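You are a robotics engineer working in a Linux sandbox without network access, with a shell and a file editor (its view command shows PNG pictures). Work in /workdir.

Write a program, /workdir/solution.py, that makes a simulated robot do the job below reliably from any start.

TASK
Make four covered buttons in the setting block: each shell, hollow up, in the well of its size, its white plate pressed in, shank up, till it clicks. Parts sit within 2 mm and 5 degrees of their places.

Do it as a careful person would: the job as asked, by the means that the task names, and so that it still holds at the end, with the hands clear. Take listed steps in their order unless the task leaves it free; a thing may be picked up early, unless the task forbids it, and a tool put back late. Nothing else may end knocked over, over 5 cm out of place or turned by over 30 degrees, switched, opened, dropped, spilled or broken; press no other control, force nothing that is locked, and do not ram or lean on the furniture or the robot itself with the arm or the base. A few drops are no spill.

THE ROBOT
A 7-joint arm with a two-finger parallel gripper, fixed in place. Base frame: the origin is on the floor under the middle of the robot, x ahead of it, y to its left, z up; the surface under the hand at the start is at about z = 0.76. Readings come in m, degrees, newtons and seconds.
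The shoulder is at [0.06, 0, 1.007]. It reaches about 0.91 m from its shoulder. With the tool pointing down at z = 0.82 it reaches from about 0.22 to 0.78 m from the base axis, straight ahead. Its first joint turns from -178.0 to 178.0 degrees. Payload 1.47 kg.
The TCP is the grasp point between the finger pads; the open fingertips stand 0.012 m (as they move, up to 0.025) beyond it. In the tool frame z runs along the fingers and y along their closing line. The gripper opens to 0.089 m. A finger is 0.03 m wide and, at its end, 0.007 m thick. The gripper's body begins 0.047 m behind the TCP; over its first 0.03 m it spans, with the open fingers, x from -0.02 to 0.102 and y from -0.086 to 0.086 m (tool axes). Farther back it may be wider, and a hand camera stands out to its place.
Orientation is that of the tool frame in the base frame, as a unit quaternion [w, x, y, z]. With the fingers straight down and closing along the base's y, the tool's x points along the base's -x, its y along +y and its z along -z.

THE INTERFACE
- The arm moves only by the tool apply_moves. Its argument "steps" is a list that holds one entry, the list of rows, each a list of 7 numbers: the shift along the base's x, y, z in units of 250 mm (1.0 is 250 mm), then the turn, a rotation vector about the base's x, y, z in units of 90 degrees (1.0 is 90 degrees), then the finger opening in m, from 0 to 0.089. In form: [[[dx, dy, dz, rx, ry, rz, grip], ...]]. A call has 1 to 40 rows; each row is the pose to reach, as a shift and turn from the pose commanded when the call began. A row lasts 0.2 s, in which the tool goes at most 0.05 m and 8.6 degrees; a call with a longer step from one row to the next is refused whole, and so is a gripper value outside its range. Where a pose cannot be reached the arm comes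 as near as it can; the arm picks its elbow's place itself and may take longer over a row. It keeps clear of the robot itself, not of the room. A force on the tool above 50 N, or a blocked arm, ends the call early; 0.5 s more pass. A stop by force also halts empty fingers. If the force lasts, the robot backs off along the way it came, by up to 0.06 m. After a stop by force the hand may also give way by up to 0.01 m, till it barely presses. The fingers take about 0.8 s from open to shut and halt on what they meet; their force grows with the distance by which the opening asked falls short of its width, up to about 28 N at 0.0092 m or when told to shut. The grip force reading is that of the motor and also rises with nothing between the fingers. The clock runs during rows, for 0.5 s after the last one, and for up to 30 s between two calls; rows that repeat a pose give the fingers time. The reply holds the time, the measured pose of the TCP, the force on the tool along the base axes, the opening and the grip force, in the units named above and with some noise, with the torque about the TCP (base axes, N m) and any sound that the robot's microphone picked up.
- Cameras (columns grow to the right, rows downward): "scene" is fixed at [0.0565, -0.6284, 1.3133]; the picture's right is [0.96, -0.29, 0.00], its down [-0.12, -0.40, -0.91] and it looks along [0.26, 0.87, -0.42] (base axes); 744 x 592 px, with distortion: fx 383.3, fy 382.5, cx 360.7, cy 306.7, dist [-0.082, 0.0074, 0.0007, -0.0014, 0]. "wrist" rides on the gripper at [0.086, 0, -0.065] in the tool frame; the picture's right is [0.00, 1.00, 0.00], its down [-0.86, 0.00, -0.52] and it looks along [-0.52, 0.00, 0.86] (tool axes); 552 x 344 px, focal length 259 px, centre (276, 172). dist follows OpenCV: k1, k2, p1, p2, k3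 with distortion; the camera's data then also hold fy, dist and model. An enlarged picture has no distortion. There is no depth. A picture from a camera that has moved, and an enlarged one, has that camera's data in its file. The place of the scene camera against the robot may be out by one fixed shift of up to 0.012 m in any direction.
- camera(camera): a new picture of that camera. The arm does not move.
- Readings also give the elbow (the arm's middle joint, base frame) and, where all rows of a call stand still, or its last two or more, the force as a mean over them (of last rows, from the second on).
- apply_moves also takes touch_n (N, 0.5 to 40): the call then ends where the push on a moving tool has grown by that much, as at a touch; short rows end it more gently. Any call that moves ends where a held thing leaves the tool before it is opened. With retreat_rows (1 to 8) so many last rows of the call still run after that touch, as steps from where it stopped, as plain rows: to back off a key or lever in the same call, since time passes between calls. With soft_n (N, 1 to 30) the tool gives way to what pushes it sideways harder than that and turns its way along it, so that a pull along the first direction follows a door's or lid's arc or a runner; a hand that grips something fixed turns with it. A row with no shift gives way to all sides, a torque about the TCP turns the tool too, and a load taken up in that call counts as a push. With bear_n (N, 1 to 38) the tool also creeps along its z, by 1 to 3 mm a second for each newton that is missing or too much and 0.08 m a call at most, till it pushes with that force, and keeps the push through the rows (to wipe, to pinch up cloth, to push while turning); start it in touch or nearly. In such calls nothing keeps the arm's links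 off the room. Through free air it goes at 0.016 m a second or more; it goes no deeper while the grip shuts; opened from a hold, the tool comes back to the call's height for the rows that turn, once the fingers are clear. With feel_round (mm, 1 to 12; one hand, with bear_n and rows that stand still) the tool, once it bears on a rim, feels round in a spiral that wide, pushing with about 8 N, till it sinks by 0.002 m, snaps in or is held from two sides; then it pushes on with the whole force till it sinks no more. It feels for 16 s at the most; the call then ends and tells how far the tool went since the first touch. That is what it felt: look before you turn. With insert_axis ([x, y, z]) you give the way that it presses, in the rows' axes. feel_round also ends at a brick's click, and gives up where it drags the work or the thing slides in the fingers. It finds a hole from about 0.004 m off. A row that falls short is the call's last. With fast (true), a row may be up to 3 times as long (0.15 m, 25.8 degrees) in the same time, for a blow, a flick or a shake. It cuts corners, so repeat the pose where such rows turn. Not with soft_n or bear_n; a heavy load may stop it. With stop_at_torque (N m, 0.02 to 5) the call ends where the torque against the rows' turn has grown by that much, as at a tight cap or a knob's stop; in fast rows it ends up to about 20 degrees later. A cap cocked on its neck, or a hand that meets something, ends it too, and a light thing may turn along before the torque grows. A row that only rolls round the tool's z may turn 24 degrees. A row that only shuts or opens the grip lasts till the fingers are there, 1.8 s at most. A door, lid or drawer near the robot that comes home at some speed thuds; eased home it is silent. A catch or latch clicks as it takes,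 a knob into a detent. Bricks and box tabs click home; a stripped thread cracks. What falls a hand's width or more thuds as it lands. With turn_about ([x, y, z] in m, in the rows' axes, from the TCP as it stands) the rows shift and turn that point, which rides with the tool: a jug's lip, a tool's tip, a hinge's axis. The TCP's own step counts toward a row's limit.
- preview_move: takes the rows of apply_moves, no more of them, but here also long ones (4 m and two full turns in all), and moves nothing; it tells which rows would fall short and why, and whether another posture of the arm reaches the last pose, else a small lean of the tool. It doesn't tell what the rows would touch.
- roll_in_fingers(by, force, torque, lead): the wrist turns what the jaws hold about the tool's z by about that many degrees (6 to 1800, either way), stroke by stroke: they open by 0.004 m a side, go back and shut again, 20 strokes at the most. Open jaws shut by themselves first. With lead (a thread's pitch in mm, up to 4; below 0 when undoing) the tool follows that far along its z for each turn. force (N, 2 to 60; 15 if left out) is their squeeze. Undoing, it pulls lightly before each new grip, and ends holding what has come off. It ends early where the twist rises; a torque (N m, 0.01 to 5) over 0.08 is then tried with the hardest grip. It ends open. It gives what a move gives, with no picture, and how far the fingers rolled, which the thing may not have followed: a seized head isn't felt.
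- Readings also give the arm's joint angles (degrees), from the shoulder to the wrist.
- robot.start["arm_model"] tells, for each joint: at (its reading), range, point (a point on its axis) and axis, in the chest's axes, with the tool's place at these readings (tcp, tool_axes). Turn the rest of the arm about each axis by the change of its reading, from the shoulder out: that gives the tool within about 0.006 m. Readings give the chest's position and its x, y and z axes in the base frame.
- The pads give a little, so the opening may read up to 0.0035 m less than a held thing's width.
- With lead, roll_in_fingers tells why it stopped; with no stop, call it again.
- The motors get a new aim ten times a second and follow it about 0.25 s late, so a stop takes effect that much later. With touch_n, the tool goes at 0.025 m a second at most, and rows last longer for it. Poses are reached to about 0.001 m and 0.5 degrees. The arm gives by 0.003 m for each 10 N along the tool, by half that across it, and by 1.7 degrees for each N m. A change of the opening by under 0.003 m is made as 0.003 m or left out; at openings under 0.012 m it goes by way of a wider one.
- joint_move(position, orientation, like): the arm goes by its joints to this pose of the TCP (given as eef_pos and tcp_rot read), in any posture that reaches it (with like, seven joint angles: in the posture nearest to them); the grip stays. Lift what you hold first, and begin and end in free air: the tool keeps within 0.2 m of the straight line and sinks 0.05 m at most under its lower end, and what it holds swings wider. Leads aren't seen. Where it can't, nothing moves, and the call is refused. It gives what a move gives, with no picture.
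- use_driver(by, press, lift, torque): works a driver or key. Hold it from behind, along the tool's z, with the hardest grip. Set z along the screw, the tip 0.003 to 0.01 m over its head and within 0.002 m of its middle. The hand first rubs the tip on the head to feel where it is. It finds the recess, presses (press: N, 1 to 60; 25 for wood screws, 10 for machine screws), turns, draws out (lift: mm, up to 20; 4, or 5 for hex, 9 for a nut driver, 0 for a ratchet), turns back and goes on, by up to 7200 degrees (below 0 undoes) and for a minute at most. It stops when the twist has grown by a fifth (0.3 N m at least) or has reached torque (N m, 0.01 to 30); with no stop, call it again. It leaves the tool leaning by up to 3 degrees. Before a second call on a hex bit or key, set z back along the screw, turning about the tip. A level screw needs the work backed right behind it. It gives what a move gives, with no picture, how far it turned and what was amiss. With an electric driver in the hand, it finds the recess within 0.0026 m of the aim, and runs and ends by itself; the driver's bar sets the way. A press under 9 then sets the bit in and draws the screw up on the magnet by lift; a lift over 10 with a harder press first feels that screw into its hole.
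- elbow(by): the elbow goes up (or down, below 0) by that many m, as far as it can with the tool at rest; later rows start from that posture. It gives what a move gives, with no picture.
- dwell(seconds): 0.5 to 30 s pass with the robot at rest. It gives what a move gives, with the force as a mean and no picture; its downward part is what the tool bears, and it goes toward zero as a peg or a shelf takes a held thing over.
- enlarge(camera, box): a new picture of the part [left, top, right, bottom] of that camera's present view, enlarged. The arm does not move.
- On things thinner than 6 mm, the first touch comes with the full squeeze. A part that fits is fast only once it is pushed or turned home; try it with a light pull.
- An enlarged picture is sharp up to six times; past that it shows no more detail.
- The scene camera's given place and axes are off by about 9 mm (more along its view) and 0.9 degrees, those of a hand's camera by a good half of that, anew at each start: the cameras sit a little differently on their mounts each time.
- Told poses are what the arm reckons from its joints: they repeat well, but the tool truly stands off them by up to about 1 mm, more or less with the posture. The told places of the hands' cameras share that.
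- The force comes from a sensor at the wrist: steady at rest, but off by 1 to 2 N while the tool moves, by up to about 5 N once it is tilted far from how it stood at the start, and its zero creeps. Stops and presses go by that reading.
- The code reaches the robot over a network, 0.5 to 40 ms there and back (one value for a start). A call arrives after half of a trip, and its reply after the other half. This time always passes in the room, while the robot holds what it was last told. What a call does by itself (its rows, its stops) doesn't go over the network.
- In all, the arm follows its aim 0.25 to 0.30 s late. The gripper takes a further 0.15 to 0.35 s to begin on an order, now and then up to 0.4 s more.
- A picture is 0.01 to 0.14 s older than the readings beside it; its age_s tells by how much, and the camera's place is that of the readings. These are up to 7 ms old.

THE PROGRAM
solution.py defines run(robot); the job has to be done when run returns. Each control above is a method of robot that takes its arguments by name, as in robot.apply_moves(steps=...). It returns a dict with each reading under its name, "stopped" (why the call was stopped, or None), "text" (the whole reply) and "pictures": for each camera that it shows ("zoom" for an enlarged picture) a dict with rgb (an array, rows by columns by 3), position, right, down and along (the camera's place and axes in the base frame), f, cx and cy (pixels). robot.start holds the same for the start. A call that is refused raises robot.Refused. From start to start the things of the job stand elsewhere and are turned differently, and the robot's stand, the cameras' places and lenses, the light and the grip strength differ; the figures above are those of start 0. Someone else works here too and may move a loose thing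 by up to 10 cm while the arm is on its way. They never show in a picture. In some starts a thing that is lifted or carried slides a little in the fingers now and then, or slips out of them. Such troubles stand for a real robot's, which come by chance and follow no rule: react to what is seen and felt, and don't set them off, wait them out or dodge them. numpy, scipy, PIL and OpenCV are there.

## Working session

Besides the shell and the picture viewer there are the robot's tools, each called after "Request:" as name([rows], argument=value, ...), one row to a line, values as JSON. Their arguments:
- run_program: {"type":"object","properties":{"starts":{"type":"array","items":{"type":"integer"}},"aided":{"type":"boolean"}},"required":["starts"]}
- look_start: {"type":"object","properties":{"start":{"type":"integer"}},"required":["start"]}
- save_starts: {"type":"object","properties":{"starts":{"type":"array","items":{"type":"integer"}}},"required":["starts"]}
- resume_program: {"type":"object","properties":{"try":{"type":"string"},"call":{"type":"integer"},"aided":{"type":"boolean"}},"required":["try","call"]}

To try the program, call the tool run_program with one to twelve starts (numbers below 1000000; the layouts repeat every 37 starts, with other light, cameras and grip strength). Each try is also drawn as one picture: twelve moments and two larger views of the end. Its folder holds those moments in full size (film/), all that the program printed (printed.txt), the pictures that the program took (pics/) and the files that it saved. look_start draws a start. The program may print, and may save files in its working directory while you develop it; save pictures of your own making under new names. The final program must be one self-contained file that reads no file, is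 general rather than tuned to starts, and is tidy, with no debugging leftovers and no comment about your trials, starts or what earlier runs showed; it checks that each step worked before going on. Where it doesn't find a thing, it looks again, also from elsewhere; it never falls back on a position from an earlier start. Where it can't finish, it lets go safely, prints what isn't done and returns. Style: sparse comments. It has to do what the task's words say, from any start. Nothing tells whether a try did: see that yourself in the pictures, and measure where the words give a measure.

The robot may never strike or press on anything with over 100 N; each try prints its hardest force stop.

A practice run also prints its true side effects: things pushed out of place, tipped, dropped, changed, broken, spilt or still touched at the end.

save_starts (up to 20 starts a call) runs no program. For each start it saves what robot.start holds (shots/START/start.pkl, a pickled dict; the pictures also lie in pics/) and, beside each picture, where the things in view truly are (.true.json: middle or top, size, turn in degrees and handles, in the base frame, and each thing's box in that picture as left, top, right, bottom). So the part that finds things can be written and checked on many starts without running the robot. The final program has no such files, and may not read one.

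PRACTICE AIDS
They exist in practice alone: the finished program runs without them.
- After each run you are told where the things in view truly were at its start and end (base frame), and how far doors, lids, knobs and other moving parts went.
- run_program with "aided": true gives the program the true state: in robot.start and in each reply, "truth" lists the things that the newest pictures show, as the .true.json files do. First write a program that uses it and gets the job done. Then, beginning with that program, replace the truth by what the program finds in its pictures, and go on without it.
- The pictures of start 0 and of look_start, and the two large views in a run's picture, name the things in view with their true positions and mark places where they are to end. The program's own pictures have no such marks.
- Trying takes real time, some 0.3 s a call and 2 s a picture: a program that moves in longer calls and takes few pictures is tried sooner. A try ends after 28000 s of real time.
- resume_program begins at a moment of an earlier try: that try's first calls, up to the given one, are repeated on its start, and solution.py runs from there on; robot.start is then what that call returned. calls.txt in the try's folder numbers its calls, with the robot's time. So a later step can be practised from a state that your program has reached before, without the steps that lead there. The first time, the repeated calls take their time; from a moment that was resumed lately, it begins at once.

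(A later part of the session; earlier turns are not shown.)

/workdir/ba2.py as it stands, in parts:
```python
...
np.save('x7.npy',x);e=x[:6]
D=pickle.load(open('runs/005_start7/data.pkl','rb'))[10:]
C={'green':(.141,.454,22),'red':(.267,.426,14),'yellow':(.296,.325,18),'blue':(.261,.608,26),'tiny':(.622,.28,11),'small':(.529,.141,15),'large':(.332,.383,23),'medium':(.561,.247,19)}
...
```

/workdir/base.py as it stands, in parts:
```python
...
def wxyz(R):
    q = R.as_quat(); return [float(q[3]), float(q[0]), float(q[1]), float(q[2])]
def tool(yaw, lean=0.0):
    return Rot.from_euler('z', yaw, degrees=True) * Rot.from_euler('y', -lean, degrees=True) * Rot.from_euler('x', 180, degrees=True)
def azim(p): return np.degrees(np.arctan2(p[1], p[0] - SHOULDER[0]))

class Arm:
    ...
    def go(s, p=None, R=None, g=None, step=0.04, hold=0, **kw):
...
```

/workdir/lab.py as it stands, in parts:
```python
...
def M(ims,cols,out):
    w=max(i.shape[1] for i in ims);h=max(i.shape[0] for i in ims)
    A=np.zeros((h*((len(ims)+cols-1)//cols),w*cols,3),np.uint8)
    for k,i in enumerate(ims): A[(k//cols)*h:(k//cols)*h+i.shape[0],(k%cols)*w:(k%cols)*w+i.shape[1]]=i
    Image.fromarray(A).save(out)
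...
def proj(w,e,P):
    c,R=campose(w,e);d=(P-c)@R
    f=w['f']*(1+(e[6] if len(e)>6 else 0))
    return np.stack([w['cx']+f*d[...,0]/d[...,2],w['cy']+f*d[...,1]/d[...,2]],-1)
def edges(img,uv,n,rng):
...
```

View /workdir/m1.png

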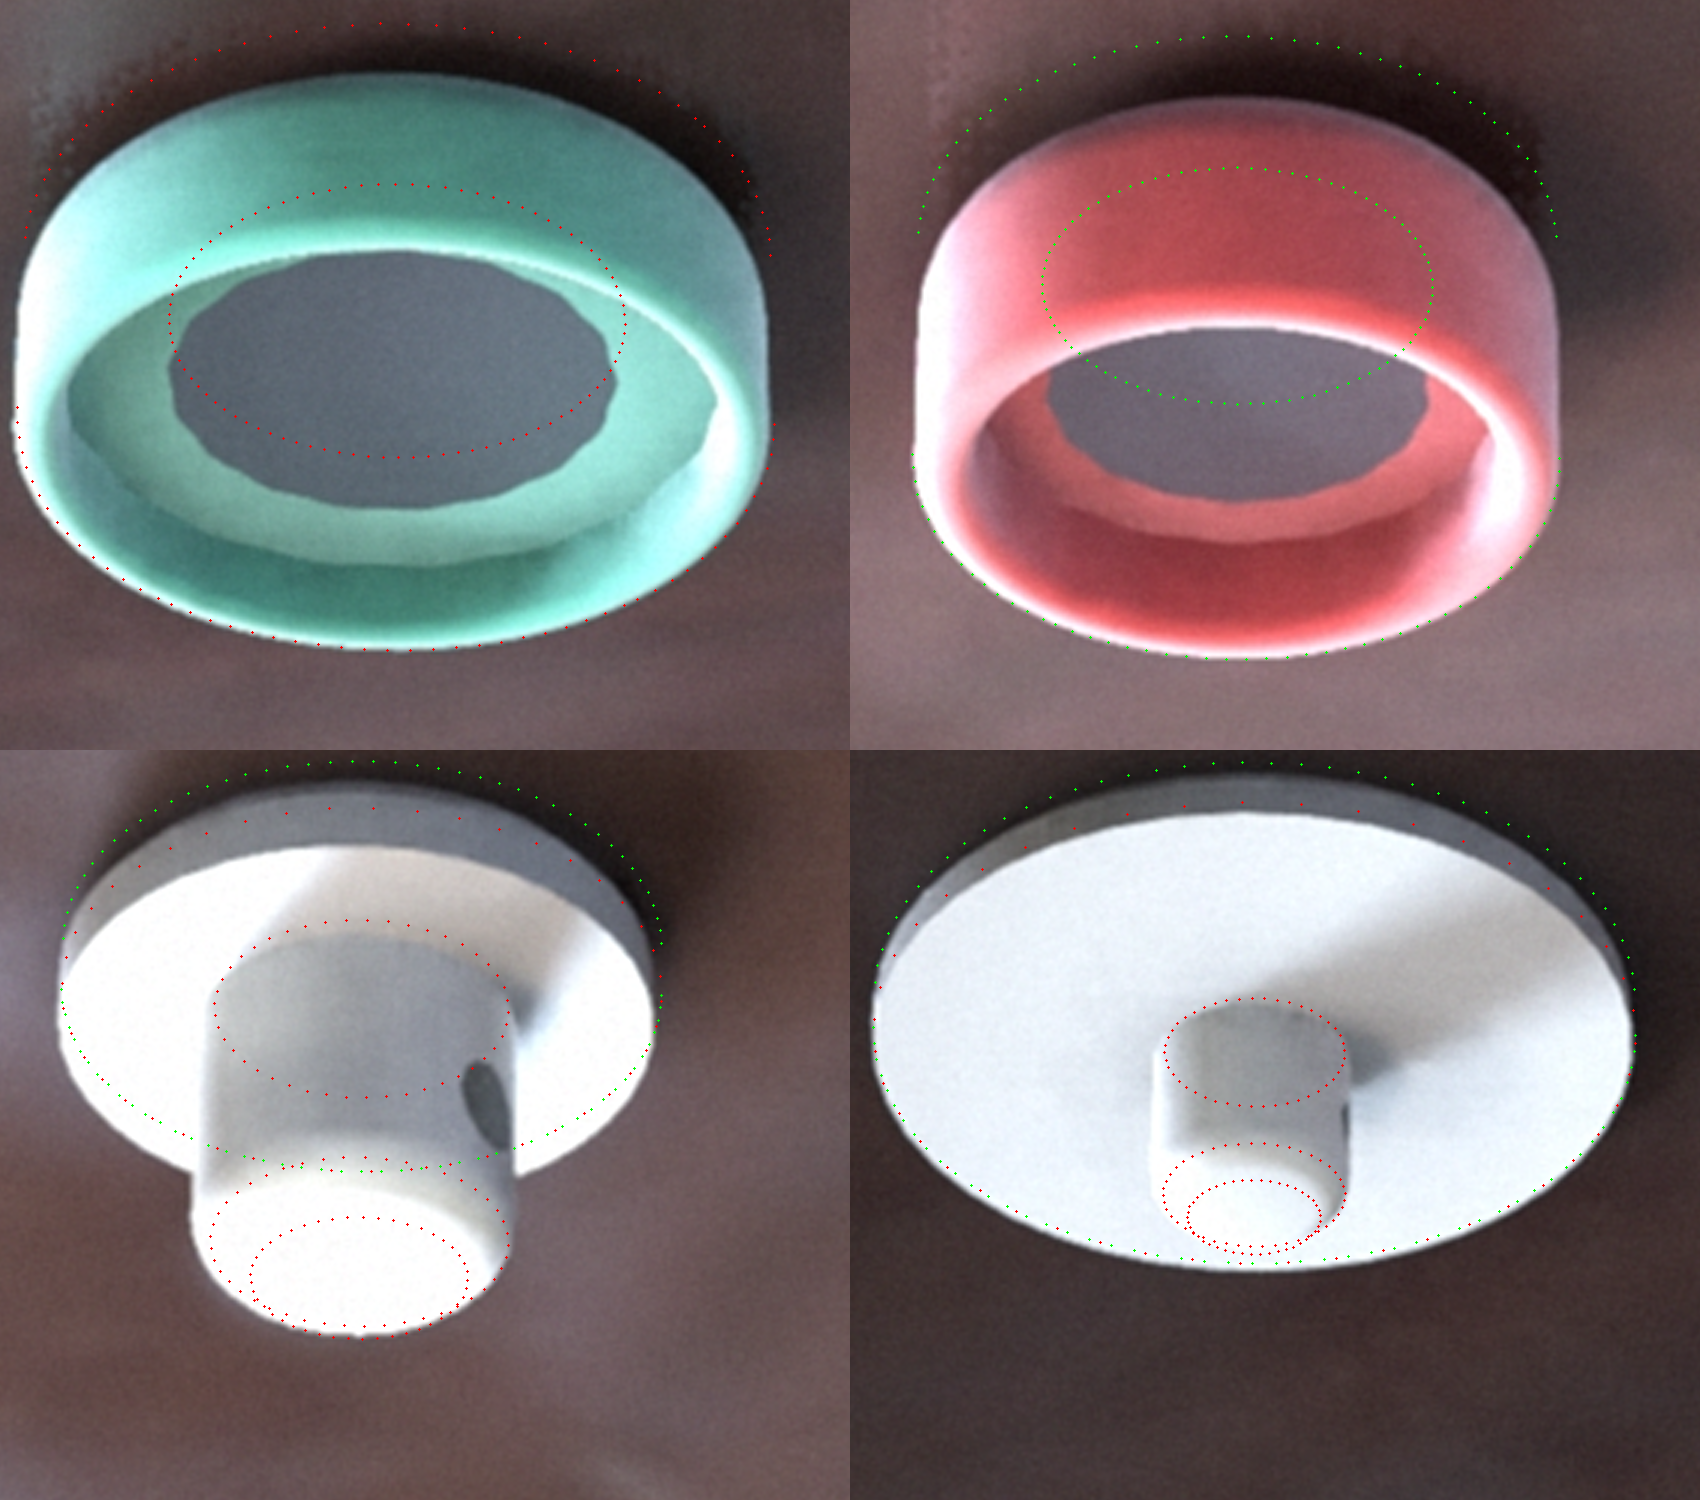

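```bash
cd /workdir; cat > ba3.py <<'E'
from lab import *
e=np.load('x7.npy')[:6]
D=pickle.load(open('runs/005_start7/data.pkl','rb'))[10:]
C={'green':(141.7,453.85,22),'red':(267.04,425.45,14),'yellow':(296.38,324.42,18),'blue':(261.05,607.76,26),'tiny':(622.3,279.3,11),'small':(529.8,140.25,15),'large':(332.46,382.34,23),'medium':(561,246.6,19)}
A=np.linspace(0,2*np.pi,180,endpoint=False)
def rings(prof): return np.vstack([np.stack([r*np.cos(A),r*np.sin(A),z+0*A],1) for r,z in prof])
def shell(p):
    r,fb,ft,h,rd,zd=p[3:9];t=np.radians([0,15,30,45,60,75,90])
    return rings([(r-fb+fb*np.cos(a),fb-fb*np.sin(a)) for a in t]+[(r-ft+ft*np.cos(a),h-ft+ft*np.sin(a)) for a in t]+[(rd,zd)])+p[:3]
def plate(p):
    r,t=p[3:5]
    return rings([(r,0),(r,t),(r,t)])+p[:3]
ims=[]
for k in range(8):
    V=[d['zoom'] for d in D[3*k:3*k+3]];n=D[3*k]['tag'].split()[0];c=C[n]
    sh=k<4
    p=np.array([c[0]/1000,c[1]/1000,.76,c[2]/1000]+([.005,.00125,.013,c[2]*.0006,.007] if sh else [.003,0,0,0,0])+[0]*9);f=shell if sh else plate
    for it,rng in enumerate([12,10,8,5,3,3,2,2]):
        free=([3,4,5,7,8] if sh else [3,4]) if it>1 else []
        free=free+list(range(9,18))
        O=[]
        for j,w in enumerate(V):
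            P=f(p)+p[9+3*j:12+3*j]
            uv=proj(w,e,P);N=len(P)-180
            h=cv2.convexHull(uv[:N].astype('f'),returnPoints=False)[:,0]
            h=np.r_[h[::2],np.arange(N,N+180,2)]
            nx=h//180*180+(h+1)%180;pv=h//180*180+(h-1)%180
            t=uv[nx]-uv[pv];t/=np.linalg.norm(t,axis=1)[:,None];nn=np.stack([t[:,1],-t[:,0]],1)
            q,b,ok=edges(w['rgb'].astype('f'),uv[h],nn,rng);O.append((h,q,nn,ok))
        def res(y):
            z=p.copy();z[free]=y;P=f(z)
            return np.concatenate([((proj(w,e,P[h]+z[9+3*j:12+3*j])-q)*nn).sum(1)[ok] for j,(w,(h,q,nn,ok)) in enumerate(zip(V,O))]+[np.repeat(z[9:]*300,10)])
        r=least_squares(res,p[free],loss='cauchy',f_scale=max(.4,rng/6),x_scale=.001);p[free]=r.x
    print(n,(p[3:]*1000).round(2),np.median(abs(r.fun)))
    w=V[2];im=cv2.resize(w['rgb'],None,fx=3,fy=3,interpolation=cv2.INTER_CUBIC)
    for u in proj(w,e,f(p)[O[2][0]]+p[15:]):cv2.circle(im,tuple((u*3).astype(int)),1,(0,255,0) if k else (255,0,0),-1)
    ex=[(.006,.003),(.006,.012),(.004,.014)] if not sh else [(p[3]-.0027,p[8]),(p[3]-.0015,.013)]
    for u in proj(w,e,rings(ex)[::4]+p[:3]+p[15:]):cv2.circle(im,tuple((u*3).astype(int)),1,(0,0,255),-1)
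    ims.append(im[150:900,380:1230])
M([ims[i] for i in (0,1,4,6)],2,'m1.png')
E
time python3 ba3.py
```

```text
green [22.22  5.32  2.02 13.   13.17  7.46  0.01 -0.    0.03 -0.25 -0.07  0.26  0.6   0.45  0.19] 0.13567733495270823
red [14.14  5.29  1.87 13.    8.42  7.47  0.01 -0.01 -0.17 -0.18  0.06  0.69  0.72  0.74  0.06] 0.14923583205188443
yellow [18.15  5.31  1.76 13.   10.77  7.54  0.01 -0.01 -0.06 -0.08  0.03  0.49  0.92  0.51  0.13] 0.14494799875116893
blue [26.18  5.37  1.93 13.   15.54  7.5   0.05  0.01 -0.09 -0.11  0.15  0.33  0.7   0.39  0.28] 0.1378458510560418
tiny [11.22  2.25  0.    0.    0.    0.    0.63  0.22  0.29 -0.18 -0.05 -0.01  1.85 -0.    0.67] 0.08641329082030659
small [15.22  2.27  0.    0.    0.    0.    0.11 -0.07 -0.04 -0.45 -0.07  0.52  1.37 -0.08  0.75] 0.08252822844637445
large [23.28  2.32  0.    0.    0.    0.   -0.01 -0.    0.09 -0.06 -0.07  0.55  1.37  0.76  0.52] 0.08096833317364832
medium [19.26  2.31  0.    0.    0.    0.   -0.03  0.    0.17 -0.38 -0.11  0.33  1.37  0.36  0.5 ] 0.08868879426714121
real	0m6.864s
user	0m6.849s
sys	0m0.200s
```

View /workdir/m1.png

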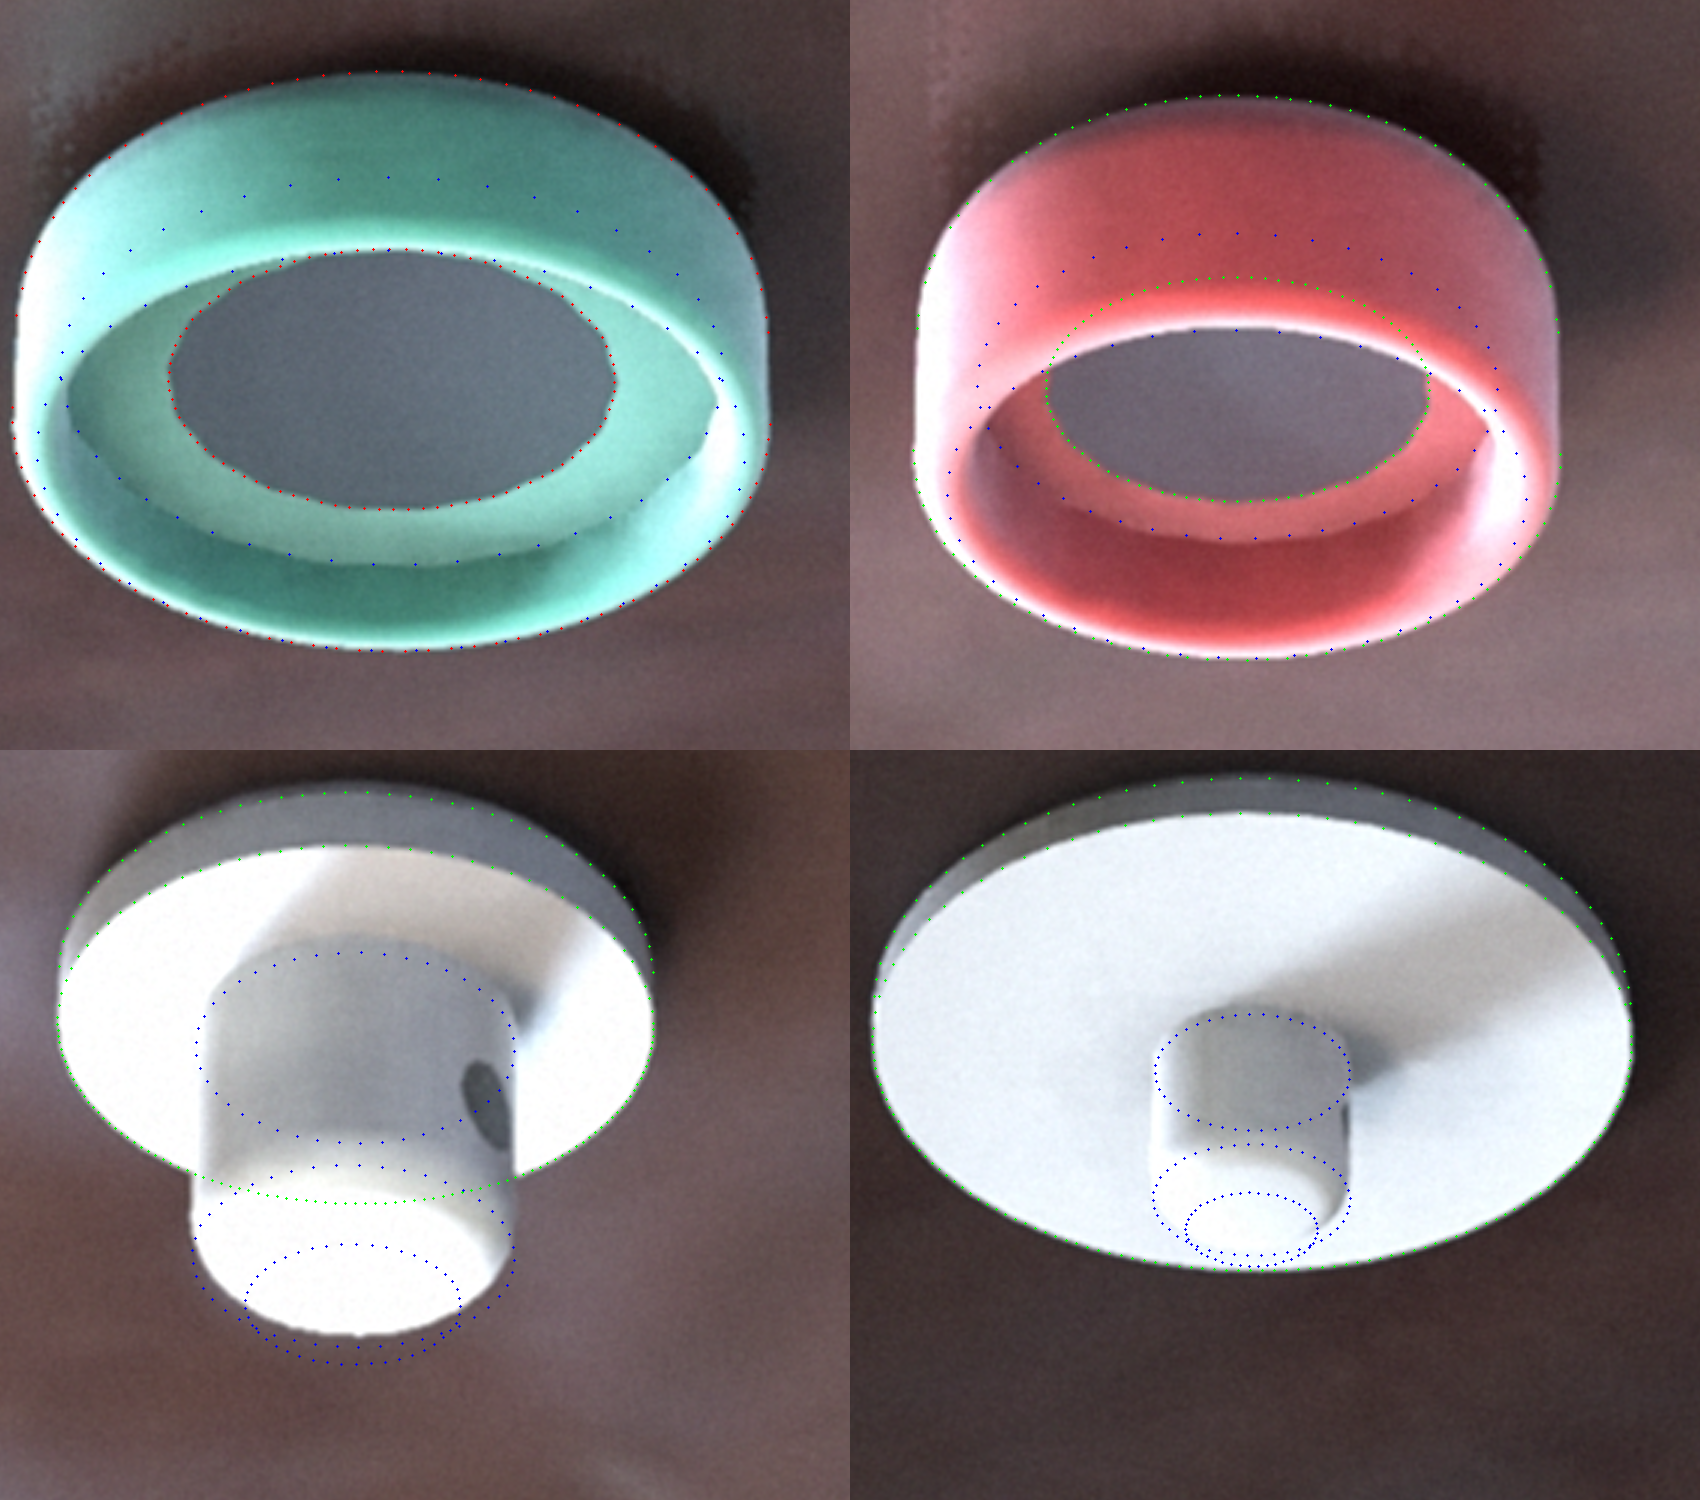

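```bash
cd /workdir; cat > ex.py <<'E'
def tip(w): return np.interp(w, [0, .01, .02, .03, .04, .05, .06, .07, .089], [.0241, .0248, .025, .0248, .0239, .0226, .0208, .0184, .0121])
def run(robot):
    a = Arm(robot); out = []
    bias = np.array([.00075, -.0003, 0])
    def say(tag, r):
        extra = [l for l in r['text'].split('\n') if not l.startswith(('time', 'eef_pos', 'tcp_rot', 'force:', 'torque', 'width', 'grasp_force', 'joint', 'elbow', 'chest'))]
        print(tag, r['time'], r['eef_pos'], r['force'], r['torque'], r['width'], r['grasp_force'], extra, [k for k in r if k not in robot.start])
    def shot(tag):
        w = robot.camera(camera='wrist'); z = robot.enlarge(camera='wrist', box=[276 - 112, 140, 276 + 112, 280])
        out.append(dict(tag=tag, full=w['pictures']['wrist'], zoom=z['pictures']['zoom'], truth=w.get('truth')))
        print('   ', tag, [(t['name'], t['centre'], t['tilt'], t['foot_top_z']) for t in w.get('truth', []) if t['name'] in names])
    def jump(p, R):
        r = robot.joint_move(position=list(map(float, p)), orientation=wxyz(R), like=[float(azim(p)), 20, 0, 110, 0, 50, 0]); a.p = np.array(p); a.R = R; a.last = r
        print('jump', r['joint angles'], r['time'], np.array(r['eef_pos']) - p)
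    def tcp(pt, R, w, h, lean, xo):
        # pt: point of the part's axis on the ground; h: height of the lowest finger corner
        c = R.apply([-.015, 0, tip(w)]); u = R.apply([1, 0, 0]); u[2] = 0; u /= np.linalg.norm(u)
        return np.array(pt) + [0, 0, h] - u * xo - c - bias
    yaw = np.radians(-153.378); B = np.array([.4444, .3038, .78])
    def well(k): return B + Rot.from_euler('z', yaw).apply([[-.1009, -.047, .0149, .0847][k], .002, 0])
    S = [(.26704, .42545), (.29638, .32442), (.1417, .45385), (.26105, .60776)]; PL = [(.6223, .2793), (.5298, .14025), (.561, .2466), (.33246, .38234)]
    for k, lean, off in ((0, 0, 0), (1, 0, .0015), (3, 22, 0), (2, 0, .003)):
        names = [['red', 'yellow', 'green', 'blue'][k] + ' button shell', ['tiny', 'small', 'medium', 'large'][k] + ' button plate', 'setting block']
        d = .028 + .008 * k
        for what, src, w, h, base in (('shell', S[k], d, .007 if not lean else .004, 0), ('plate', PL[k], .012, .0065 if not lean else .0045, .0065)):
            xo = .015 if not lean else .008
            src = np.array([*src, .76]); R = tool(azim(src), lean); p = tcp(src, R, w, h, lean, xo)
            jump([p[0], p[1], .88], R); a.go(p + [0, 0, .03], g=w + .01, hold=2); a.go(p, step=.01); shot(what + ' before')
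            say('close', a.go(g=w - .004)); shot(what + ' closed')
            say('lift', a.go([p[0], p[1], .88], step=.02))
            dst = well(k) + [0, 0, base] + [off, 0, 0] ; R = tool(azim(dst), lean); p = tcp(dst, R, w, h, lean, xo)
            jump([p[0], p[1], .89], R); say('hover', a.go(p + [0, 0, .03], step=.02)); say('dwell', robot.dwell(seconds=1)); shot(what + ' hover')
            a.go(p + [0, 0, .004], step=.01); print('  entry z', p[2])
            say('touch', a.go(p - [0, 0, .012], step=.001, touch_n=4)); shot(what + ' touch')
            if what == 'plate':
                for f in (10, 20, 30):
                    say('push %d' % f, a.go(a.p - [0, 0, .014], step=.001, touch_n=f))
                shot('pushed')
            say('open', a.go(g=w + .008)); a.go(a.p + [0, 0, .03]); shot(what + ' left')
            if what == 'plate':
                p = tcp(well(k) + [0, 0, .015], R, 0, 0, lean, .015 if not lean else .001); a.go(p + [0, 0, .008], g=0, hold=3)
                say('touch top', a.go(p - [0, 0, .01], step=.001, touch_n=3)); print('  top z', p[2])
                say('press', a.go(a.p - [0, 0, .02], step=.001, touch_n=38)); a.go(a.p + [0, 0, .03]); shot('pressed')
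            a.go([a.p[0], a.p[1], .89])
    pickle.dump(out, open('data.pkl', 'wb'))
E
cat base.py ex.py > solution.py
```

```text
(no output)
```

Request:
run_program(starts=[7], aided=true)

```text
start 7: the program ran to its end; ended at 229 s after 228 calls; force stops 2, the hardest at 50 N; side effects: none; picture: runs/006_start7/film.png
truly, at the start (base frame, m): setting block middle [0.444, 0.304, 0.77], turned -153.0 degrees; red button shell middle [0.267, 0.426, 0.766], turned 64.0 degrees; yellow button shell middle [0.296, 0.325, 0.766], turned 154.0 degrees; green button shell middle [0.141, 0.454, 0.766], turned 88.0 degrees; blue button shell middle [0.261, 0.608, 0.766], turned -161.0 degrees; tiny button plate middle [0.622, 0.28, 0.767], turned -141.0 degrees; small button plate middle [0.529, 0.141, 0.767], turned -4.0 degrees; medium button plate middle [0.561, 0.247, 0.767], turned -162.0 degrees; large button plate middle [0.332, 0.383, 0.767], turned 45.0 degrees
truly, at the end (base frame, m): setting block middle [0.444, 0.304, 0.77], turned -153.0 degrees; red button shell middle [0.274, 0.374, 0.766], turned 64.0 degrees; yellow button shell middle [0.487, 0.324, 0.78], turned 140.0 degrees; green button shell middle [0.431, 0.296, 0.78], turned 48.0 degrees; blue button shell middle [0.369, 0.265, 0.78], turned 168.0 degrees; tiny button plate middle [0.535, 0.348, 0.78], turned -130.0 degrees; small button plate middle [0.487, 0.324, 0.788], turned 20.0 degrees; medium button plate middle [0.431, 0.296, 0.788], turned -158.0 degrees; large button plate middle [0.369, 0.265, 0.788], turned 28.0 degrees; french curve middle [0.518, 0.476, 0.761], turned -49.0 degrees
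[0.76, 0.78]), ('green button shell', [0.432, 0.296, 0.78], 0, [0.773, 0.786]), ('medium button plate', [0.435, 0.296, 0.793], 2, [0.785, 0.801])]
push 10 209.4 [0.4341, 0.2962, 0.8168] [-0.1, -0.2, 0.6] [-0.05, 0.08, 0.01] 0.012 17.0 ['stops so far: 2, the hardest at 50 N', "stopped in row 9: the force on the tool changed by as much as was asked; the commanded pose now lies on the row's line, as far along as the tool got"] ["joints allow a turn about the tool's z of", 'stops so far', 'stopped in row 9']
push 20 212.6 [0.4348, 0.2968, 0.816] [-0.1, -0.3, 1.2] [-0.05, 0.09, 0.0] 0.012 17.2 ['stops so far: 2, the hardest at 50 N', "stopped in row 14: the force on the tool changed by as much as was asked; the commanded pose now lies on the row's line, as far along as the tool got"] ["joints allow a turn about the tool's z of", 'stops so far', 'stopped in row 14']
push 30 216.2 [0.4356, 0.297, 0.815] [-5.6, -4.3, 22.1] [-0.21, 0.05, -0.02] 0.012 17.9 ['stops so far: 2, the hardest at 50 N'] ["joints allow a turn about the tool's z of", 'stops so far']
    pushed [('setting block', [0.444, 0.304, 0.77], 0, [0.76, 0.78]), ('green button shell', [0.432, 0.296, 0.78], 3, [0.772, 0.788]), ('medium button plate', [0.436, 0.297, 0.792], 5, [0.784, 0.801])]
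open 218.4 [0.435, 0.2965, 0.8153] [0.5, -0.2, -0.1] [0.02, 0.08, 0.01] 0.0199 0.0 ['mean force: [0.59, -0.01, 0.24]', 'stops so far: 2, the hardest at 50 N'] ['mean force', "joints allow a turn about the tool's z of", 'stops so far']
    plate left [('setting block', [0.444, 0.304, 0.77], 0, [0.76, 0.78]), ('green button shell', [0.432, 0.296, 0.78], 0, [0.773, 0.786]), ('medium button plate', [0.433, 0.296, 0.791], 10, [0.781, 0.802])]
touch top 222.4 [0.4314, 0.2945, 0.8231] [0.4, 0.2, -0.3] [-0.02, 0.05, 0.01] 0.0 22.9 ['stops so far: 2, the hardest at 50 N', "stopped in row 7: the force on the tool changed by as much as was asked; the commanded pose now lies on the row's line, as far along as the tool got"] ["joints allow a turn about the tool's z of", 'stops so far', 'stopped in row 7']
  top z 0.8191
press 227.2 [0.4313, 0.2955, 0.819] [-11.3, -8.7, 32.0] [-0.26, 0.33, 0.03] 0.0 22.4 ['heard: snap', 'stops so far: 2, the hardest at 50 N'] ["joints allow a turn about the tool's z of", 'heard', 'stops so far']
    pressed [('setting block', [0.444, 0.304, 0.77], 0, [0.76, 0.78]), ('green button shell', [0.431, 0.296, 0.78], 0, [0.773, 0.786]), ('medium button plate', [0.431, 0.296, 0.788], 0, [0.782, 0.795])]
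```

```bash
cd /workdir; python3 - <<'E'
import re
t=open('runs/006_start7/printed.txt').read()
t=t.replace("the force on the tool changed by as much as was asked; the commanded pose now lies on the row's line, as far along as the tool got","TOUCH").replace('"joints allow a turn about the tool\'s z of"','').replace(' button','')
t=re.sub(r"\('setting block', \[0.444, 0.304, 0.77\], 0, \[0.76, 0.78\]\),?","",t)
t=re.sub(r"'stops so far[^']*',?","",t); t=re.sub(r" \[[^\[\]]*\]\n","\n",t)
print('\n'.join(l for l in t.split('\n') if not l.startswith(('lift','dwell','    shell before','    plate before','    shell closed','    plate closed'))))
E
cat > v.py <<'E'
from lab import *
D=pickle.load(open('runs/006_start7/data.pkl','rb'))
for i,d in enumerate(D):
    d['zoom']['rgb']=d['zoom']['rgb'].copy();cv2.putText(d['zoom']['rgb'],f"{i} {d['tag']}",(5,20),0,.7,(255,0,255),2)
M([D[i]['zoom']['rgb'] for i in (13,14,15,16,18,19,20,21,23,6,7,8)],3,'m1.png')
M([D[i]['zoom']['rgb'] for i in (25,26,27,28,30,31,32,33,34,35,44,46)],3,'m2.png')
E
python3 v.py
```

```text
jump [62.3, 6.8, 1.8, 123.9, -0.3, 49.3, 0.4] 2.5
close 7.0 [0.2665, 0.4259, 0.7913] [-0.1, -0.2, 0.0] [0.03, -0.03, 0.01] 0.0243 0.0 ['mean force: [-0.1, -0.1, 0.06]']
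jump [35.8, 26.7, 0.7, 93.9, -0.3, 59.6, 0.2] 10.7
hover 12.7 [0.5346, 0.3475, 0.8416] [-0.1, 0.1, 0.0] [-0.03, -0.01, 0.0] 0.0243 0.1 []
    shell hover [ ('red shell', [0.274, 0.374, 0.766], 0, [0.76, 0.773]), ('tiny plate', [0.622, 0.28, 0.767], 0, [0.76, 0.774])]
  entry z 0.81184
touch 18.9 [0.5351, 0.3476, 0.8052] [0.1, 0.1, 0.2] [-0.04, 0.03, 0.0] 0.0243 0.1 ["stopped in row 15: TOUCH"]
    shell touch [ ('red shell', [0.274, 0.374, 0.766], 0, [0.76, 0.773]), ('tiny plate', [0.622, 0.28, 0.767], 0, [0.76, 0.774])]
open 20.1 [0.5351, 0.3475, 0.8052] [0.2, 0.1, 0.0] [-0.01, 0.02, 0.0] 0.0365 0.0 ['mean force: [0.19, 0.2, 0.02]']
    shell left [ ('red shell', [0.274, 0.374, 0.766], 0, [0.76, 0.773]), ('tiny plate', [0.622, 0.28, 0.767], 0, [0.76, 0.774])]
jump [28.0, 35.3, -2.1, 82.2, 1.2, 62.7, -0.8] 22.9
close 27.0 [0.6218, 0.2793, 0.792] [0.2, 0.1, 0.0] [-0.02, 0.03, 0.01] 0.0116 17.4 ['mean force: [0.21, 0.08, 0.11]']
jump [34.0, 26.7, 2.5, 94.1, -1.1, 59.2, 0.4] 30.2
hover 31.3 [0.5349, 0.3477, 0.8483] [0.1, -0.1, -0.1] [0.01, 0.01, 0.0] 0.0116 16.3 []
    plate hover [ ('red shell', [0.274, 0.374, 0.766], 0, [0.76, 0.773]), ('tiny plate', [0.536, 0.348, 0.823], 0, [0.816, 0.83])]
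  entry z 0.8178399999999999
touch 38.0 [0.5351, 0.3474, 0.8062] [0.1, 0.1, -0.1] [-0.03, 0.02, 0.01] 0.0116 16.1 []
    plate touch [ ('red shell', [0.274, 0.374, 0.766], 0, [0.76, 0.773]), ('tiny plate', [0.536, 0.348, 0.781], 0, [0.774, 0.788])]
push 10 40.3 [0.5357, 0.3477, 0.8054] [-0.2, -0.1, 0.7] [-0.02, 0.0, 0.01] 0.0116 16.3 ["stopped in row 9: TOUCH"]
push 20 43.2 [0.5357, 0.3473, 0.8057] [-0.9, -0.9, 0.7] [0.03, -0.07, 0.02] 0.0116 15.8 [ 'stopped in row 12: the force on the tool passed its limit at 50 N (the readings are from after the stop); the commanded pose is now the measured one']
push 30 44.0 [0.536, 0.3482, 0.8057] [0.5, 0.5, 0.7] [-0.07, 0.05, 0.01] 0.0116 16.2 [ 'stopped in row 2: the force on the tool passed its limit at 50 N (the readings are from after the stop); the commanded pose is now the measured one']
    pushed [ ('red shell', [0.274, 0.374, 0.766], 0, [0.76, 0.773]), ('tiny plate', [0.537, 0.349, 0.781], 0, [0.774, 0.788])]
open 45.2 [0.5358, 0.3485, 0.8052] [0.2, 0.4, 0.0] [-0.06, 0.02, 0.01] 0.0199 0.2 ['mean force: [0.17, 0.29, 0.52]', ]
    plate left [ ('red shell', [0.274, 0.374, 0.766], 0, [0.76, 0.773]), ('tiny plate', [0.536, 0.349, 0.78], 0, [0.774, 0.787])]
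touch top 51.8 [0.5348, 0.3474, 0.8113] [0.1, 0.2, 0.3] [-0.03, 0.05, 0.02] 0.0 22.2 [ "stopped in row 19: TOUCH"]
  top z 0.8191
press 56.6 [0.5361, 0.3481, 0.8111] [-12.1, -8.5, 31.4] [-0.24, 0.31, 0.01] 0.0 22.1 []
    pressed [ ('red shell', [0.274, 0.374, 0.766], 0, [0.76, 0.773]), ('tiny plate', [0.535, 0.348, 0.78], 0, [0.774, 0.787])]
jump [47.4, -5.8, 6.4, 138.6, 1.1, 47.2, -0.6] 61.6
close 65.7 [0.2956, 0.3247, 0.7912] [0.3, 0.0, -0.2] [0.02, 0.05, 0.01] 0.0352 10.8 ['mean force: [0.25, 0.06, -0.24]', ]
jump [36.6, 16.9, 0.6, 108.6, 0.0, 54.4, 0.0] 69.6
hover 71.5 [0.4883, 0.3239, 0.842] [0.5, 0.2, -0.1] [-0.04, 0.07, 0.01] 0.0352 11.2 []
    shell hover [ ('yellow shell', [0.488, 0.323, 0.817], 0, [0.811, 0.824]), ('small plate', [0.529, 0.141, 0.767], 0, [0.76, 0.774])]
  entry z 0.81126
touch 77.1 [0.488, 0.324, 0.8069] [-0.2, 0.3, 0.2] [-0.07, 0.0, 0.01] 0.0352 11.2 [ "stopped in row 12: TOUCH"]
    shell touch [ ('yellow shell', [0.487, 0.323, 0.782], 4, [0.774, 0.79]), ('small plate', [0.529, 0.141, 0.767], 0, [0.76, 0.774])]
open 78.5 [0.488, 0.3241, 0.8069] [-0.2, 0.3, 0.0] [-0.04, -0.02, 0.01] 0.0441 0.0 ['mean force: [-0.09, 0.31, 0.08]', ]
    shell left [ ('yellow shell', [0.487, 0.323, 0.78], 0, [0.773, 0.786]), ('small plate', [0.529, 0.141, 0.767], 0, [0.76, 0.774])]
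jump [23.8, 9.9, -7.3, 120.1, 1.7, 50.0, -1.1] 82.0
close 87.5 [0.5291, 0.1408, 0.7909] [0.4, 0.2, 0.2] [-0.03, 0.05, 0.01] 0.012 16.1 ['mean force: [0.3, 0.19, 0.11]', ]
jump [37.5, 17.0, -0.5, 108.3, 0.0, 54.6, 0.0] 90.1
hover 91.2 [0.4883, 0.3232, 0.8481] [0.0, 0.2, -0.1] [-0.03, -0.01, 0.0] 0.012 16.4 []
    plate hover [ ('yellow shell', [0.487, 0.323, 0.78], 0, [0.773, 0.786]), ('small plate', [0.489, 0.323, 0.824], 0, [0.817, 0.831])]
  entry z 0.8178399999999999
touch 96.5 [0.4887, 0.3236, 0.8162] [-0.6, 0.3, 0.0] [-0.02, 0.09, 0.01] 0.0116 17.2 [ "stopped in row 10: TOUCH"]
    plate touch [ ('yellow shell', [0.487, 0.323, 0.782], 7, [0.772, 0.792]), ('small plate', [0.489, 0.323, 0.793], 2, [0.785, 0.8])]
push 10 99.2 [0.488, 0.3236, 0.8136] [-0.7, 0.1, 0.6] [-0.07, 0.03, 0.0] 0.0116 17.3 [ "stopped in row 11: TOUCH"]
push 20 102.7 [0.4883, 0.3245, 0.8118] [-1.0, -0.2, 1.6] [-0.06, 0.04, 0.0] 0.0116 13.3 [ "stopped in row 15: TOUCH"]
push 30 106.3 [0.4883, 0.3242, 0.8115] [-9.6, -6.2, 25.0] [-0.25, 0.31, -0.01] 0.0116 10.8 []
    pushed [ ('yellow shell', [0.487, 0.323, 0.78], 0, [0.773, 0.786]), ('small plate', [0.488, 0.324, 0.79], 0, [0.783, 0.796])]
open 108.3 [0.4884, 0.324, 0.8118] [0.1, 0.2, 0.1] [-0.03, 0.02, 0.0] 0.0199 0.1 ['mean force: [-0.13, 0.3, 0.28]', ]
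    plate left [ ('yellow shell', [0.487, 0.323, 0.78], 0, [0.773, 0.786]), ('small plate', [0.488, 0.323, 0.79], 0, [0.783, 0.796])]
touch top 112.6 [0.4869, 0.3221, 0.8208] [0.3, 0.3, 0.3] [-0.04, 0.06, 0.0] 0.0 22.1 [ "stopped in row 8: TOUCH"]
  top z 0.8191
press 117.4 [0.4869, 0.3231, 0.8189] [-11.9, -8.8, 32.2] [-0.28, 0.39, 0.03] 0.0 21.9 ['heard: snap', ]
    pressed [ ('yellow shell', [0.487, 0.323, 0.78], 0, [0.773, 0.786]), ('small plate', [0.487, 0.323, 0.788], 0, [0.782, 0.795])]
jump [52.1, 26.2, 21.2, 106.8, -18.5, 27.7, 12.9] 120.7
close 125.3 [0.2598, 0.6056, 0.7906] [0.0, 0.0, -0.4] [0.02, -0.01, -0.01] 0.0517 13.3 ['mean force: [-0.02, 0.04, -0.34]', ]
jump [0.9, -22.8, 44.1, 155.3, 37.2, 23.5, -27.0] 129.0
hover 130.2 [0.3665, 0.2628, 0.8399] [0.3, 0.3, -0.3] [-0.04, 0.05, 0.01] 0.0511 12.6 []
    shell hover [ ('blue shell', [0.369, 0.265, 0.816], 4, [0.808, 0.825]), ('large plate', [0.332, 0.383, 0.767], 0, [0.76, 0.774])]
  entry z 0.810239667826804
touch 135.7 [0.3669, 0.2626, 0.8066] [0.2, -0.2, 0.1] [0.0, 0.01, 0.0] 0.0511 12.3 [ "stopped in row 11: TOUCH"]
    shell touch [ ('blue shell', [0.369, 0.264, 0.782], 3, [0.774, 0.791]), ('large plate', [0.332, 0.383, 0.767], 0, [0.76, 0.774])]
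open 137.1 [0.3669, 0.2627, 0.8066] [0.1, 0.1, -0.5] [0.01, 0.01, 0.0] 0.0604 0.0 ['mean force: [0.14, -0.05, -0.28]', ]
    shell left [ ('blue shell', [0.369, 0.264, 0.78], 0, [0.773, 0.786]), ('large plate', [0.332, 0.383, 0.767], 0, [0.76, 0.774])]
jump [51.4, -4.0, 3.4, 145.9, 0.3, 16.3, -0.1] 140.7
close 144.6 [0.3297, 0.38, 0.7935] [0.6, 0.2, 0.0] [-0.04, 0.07, 0.02] 0.0116 17.8 ['mean force: [0.55, 0.13, -0.05]', ]
jump [1.1, -23.2, 44.1, 155.7, 37.9, 23.0, -27.4] 148.0
hover 149.1 [0.3662, 0.2622, 0.85] [0.1, 0.1, -0.2] [-0.01, 0.01, -0.01] 0.0116 17.7 []
    plate hover [ ('blue shell', [0.369, 0.264, 0.78], 0, [0.773, 0.786]), ('large plate', [0.369, 0.265, 0.823], 0, [0.817, 0.83])]
  entry z 0.8196503458486776
touch 154.8 [0.3665, 0.2626, 0.816] [0.0, 0.2, 0.4] [-0.05, 0.04, 0.0] 0.0116 17.7 [ "stopped in row 12: TOUCH"]
    plate touch [ ('blue shell', [0.369, 0.265, 0.78], 0, [0.773, 0.787]), ('large plate', [0.369, 0.265, 0.79], 0, [0.783, 0.797])]
push 10 156.3 [0.3665, 0.2628, 0.816] [-0.1, -0.1, 0.9] [-0.03, 0.08, 0.01] 0.0116 18.0 [ "stopped in row 5: TOUCH"]
push 20 158.4 [0.3661, 0.2629, 0.8144] [0.6, -0.2, -0.3] [-0.03, 0.07, 0.01] 0.0116 18.5 ['heard: snap',  "stopped in row 8: TOUCH"]
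push 30 160.7 [0.3667, 0.2626, 0.8137] [-0.9, -1.2, 1.5] [-0.03, 0.03, -0.01] 0.0116 18.1 [ "stopped in row 9: TOUCH"]
    pushed [ ('blue shell', [0.369, 0.265, 0.78], 0, [0.773, 0.787]), ('large plate', [0.369, 0.265, 0.788], 0, [0.782, 0.795])]
open 161.9 [0.3667, 0.2629, 0.8141] [0.8, 1.0, 2.5] [0.0, 0.03, 0.0] 0.0199 0.9 ['mean force: [-0.01, 0.0, 2.3]', ]
    plate left [ ('blue shell', [0.368, 0.264, 0.78], 0, [0.773, 0.786]), ('large plate', [0.368, 0.264, 0.788], 0, [0.782, 0.795])]
touch top 166.7 [0.3716, 0.2667, 0.8236] [0.2, 0.3, 0.5] [-0.03, 0.06, 0.0] 0.0 21.5 [ "stopped in row 11: TOUCH"]
  top z 0.8229642297962984
press 169.5 [0.3719, 0.2674, 0.8233] [-0.5, -0.2, 3.2] [0.01, 0.11, 0.02] 0.0 21.9 [ "stopped in row 12: TOUCH"]
    pressed [ ('blue shell', [0.369, 0.265, 0.78], 0, [0.773, 0.786]), ('large plate', [0.369, 0.265, 0.788], 0, [0.782, 0.795])]
jump [75.4, 5.0, 4.5, 126.2, -0.5, 49.1, 0.7] 173.3
close 178.0 [0.141, 0.4539, 0.7904] [0.4, 0.0, 0.0] [-0.01, 0.05, 0.01] 0.0435 13.9 ['mean force: [0.28, 0.13, 0.09]', ]
jump [27.1, 6.8, 11.4, 122.2, -1.8, 51.3, 1.4] 181.4
hover 182.5 [0.4342, 0.2952, 0.8395] [0.5, 0.0, -0.7] [0.0, 0.07, 0.01] 0.0435 13.6 []
    shell hover [ ('green shell', [0.435, 0.296, 0.816], 0, [0.81, 0.823]), ('medium plate', [0.561, 0.247, 0.767], 0, [0.76, 0.774])]
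  entry z 0.81038
touch 187.4 [0.4342, 0.2956, 0.8084] [0.3, 0.2, 0.2] [-0.06, 0.08, 0.01] 0.0435 13.7 [ "stopped in row 8: TOUCH"]
    shell touch [ ('green shell', [0.435, 0.296, 0.785], 0, [0.778, 0.791]), ('medium plate', [0.561, 0.247, 0.767], 0, [0.76, 0.774])]
open 189.2 [0.4342, 0.2956, 0.8084] [0.3, 0.2, 0.0] [-0.03, 0.05, 0.01] 0.0521 0.0 ['mean force: [0.36, 0.26, 0.0]', ]
    shell left [ ('green shell', [0.434, 0.296, 0.782], 7, [0.772, 0.792]), ('medium plate', [0.561, 0.247, 0.767], 0, [0.76, 0.774])]
jump [25.7, 21.4, 0.7, 103.7, -0.2, 54.6, 0.3] 192.9
close 198.3 [0.5603, 0.2467, 0.7916] [0.3, 0.0, -0.1] [0.0, 0.03, 0.01] 0.012 16.5 ['mean force: [0.29, -0.06, -0.11]', ]
jump [31.1, 6.7, 7.4, 122.3, -1.3, 51.1, 0.8] 201.0
hover 202.2 [0.4343, 0.2962, 0.8482] [0.7, 0.2, -0.4] [-0.03, 0.09, 0.01] 0.012 16.6 []
    plate hover [ ('green shell', [0.434, 0.296, 0.782], 7, [0.772, 0.792]), ('medium plate', [0.434, 0.296, 0.823], 0, [0.816, 0.83])]
  entry z 0.8178399999999999
touch 207.0 [0.4346, 0.296, 0.8178] [0.4, 0.3, -0.3] [-0.04, 0.05, 0.01] 0.012 16.9 [ "stopped in row 8: TOUCH"]
    plate touch [ ('green shell', [0.432, 0.296, 0.78], 0, [0.773, 0.786]), ('medium plate', [0.435, 0.296, 0.793], 2, [0.785, 0.801])]
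push 10 209.4 [0.4341, 0.2962, 0.8168] [-0.1, -0.2, 0.6] [-0.05, 0.08, 0.01] 0.012 17.0 [ "stopped in row 9: TOUCH"]
push 20 212.6 [0.4348, 0.2968, 0.816] [-0.1, -0.3, 1.2] [-0.05, 0.09, 0.0] 0.012 17.2 [ "stopped in row 14: TOUCH"]
push 30 216.2 [0.4356, 0.297, 0.815] [-5.6, -4.3, 22.1] [-0.21, 0.05, -0.02] 0.012 17.9 []
    pushed [ ('green shell', [0.432, 0.296, 0.78], 3, [0.772, 0.788]), ('medium plate', [0.436, 0.297, 0.792], 5, [0.784, 0.801])]
open 218.4 [0.435, 0.2965, 0.8153] [0.5, -0.2, -0.1] [0.02, 0.08, 0.01] 0.0199 0.0 ['mean force: [0.59, -0.01, 0.24]', ]
    plate left [ ('green shell', [0.432, 0.296, 0.78], 0, [0.773, 0.786]), ('medium plate', [0.433, 0.296, 0.791], 10, [0.781, 0.802])]
touch top 222.4 [0.4314, 0.2945, 0.8231] [0.4, 0.2, -0.3] [-0.02, 0.05, 0.01] 0.0 22.9 [ "stopped in row 7: TOUCH"]
  top z 0.8191
press 227.2 [0.4313, 0.2955, 0.819] [-11.3, -8.7, 32.0] [-0.26, 0.33, 0.03] 0.0 22.4 ['heard: snap', ]
    pressed [ ('green shell', [0.431, 0.296, 0.78], 0, [0.773, 0.786]), ('medium plate', [0.431, 0.296, 0.788], 0, [0.782, 0.795])]
```

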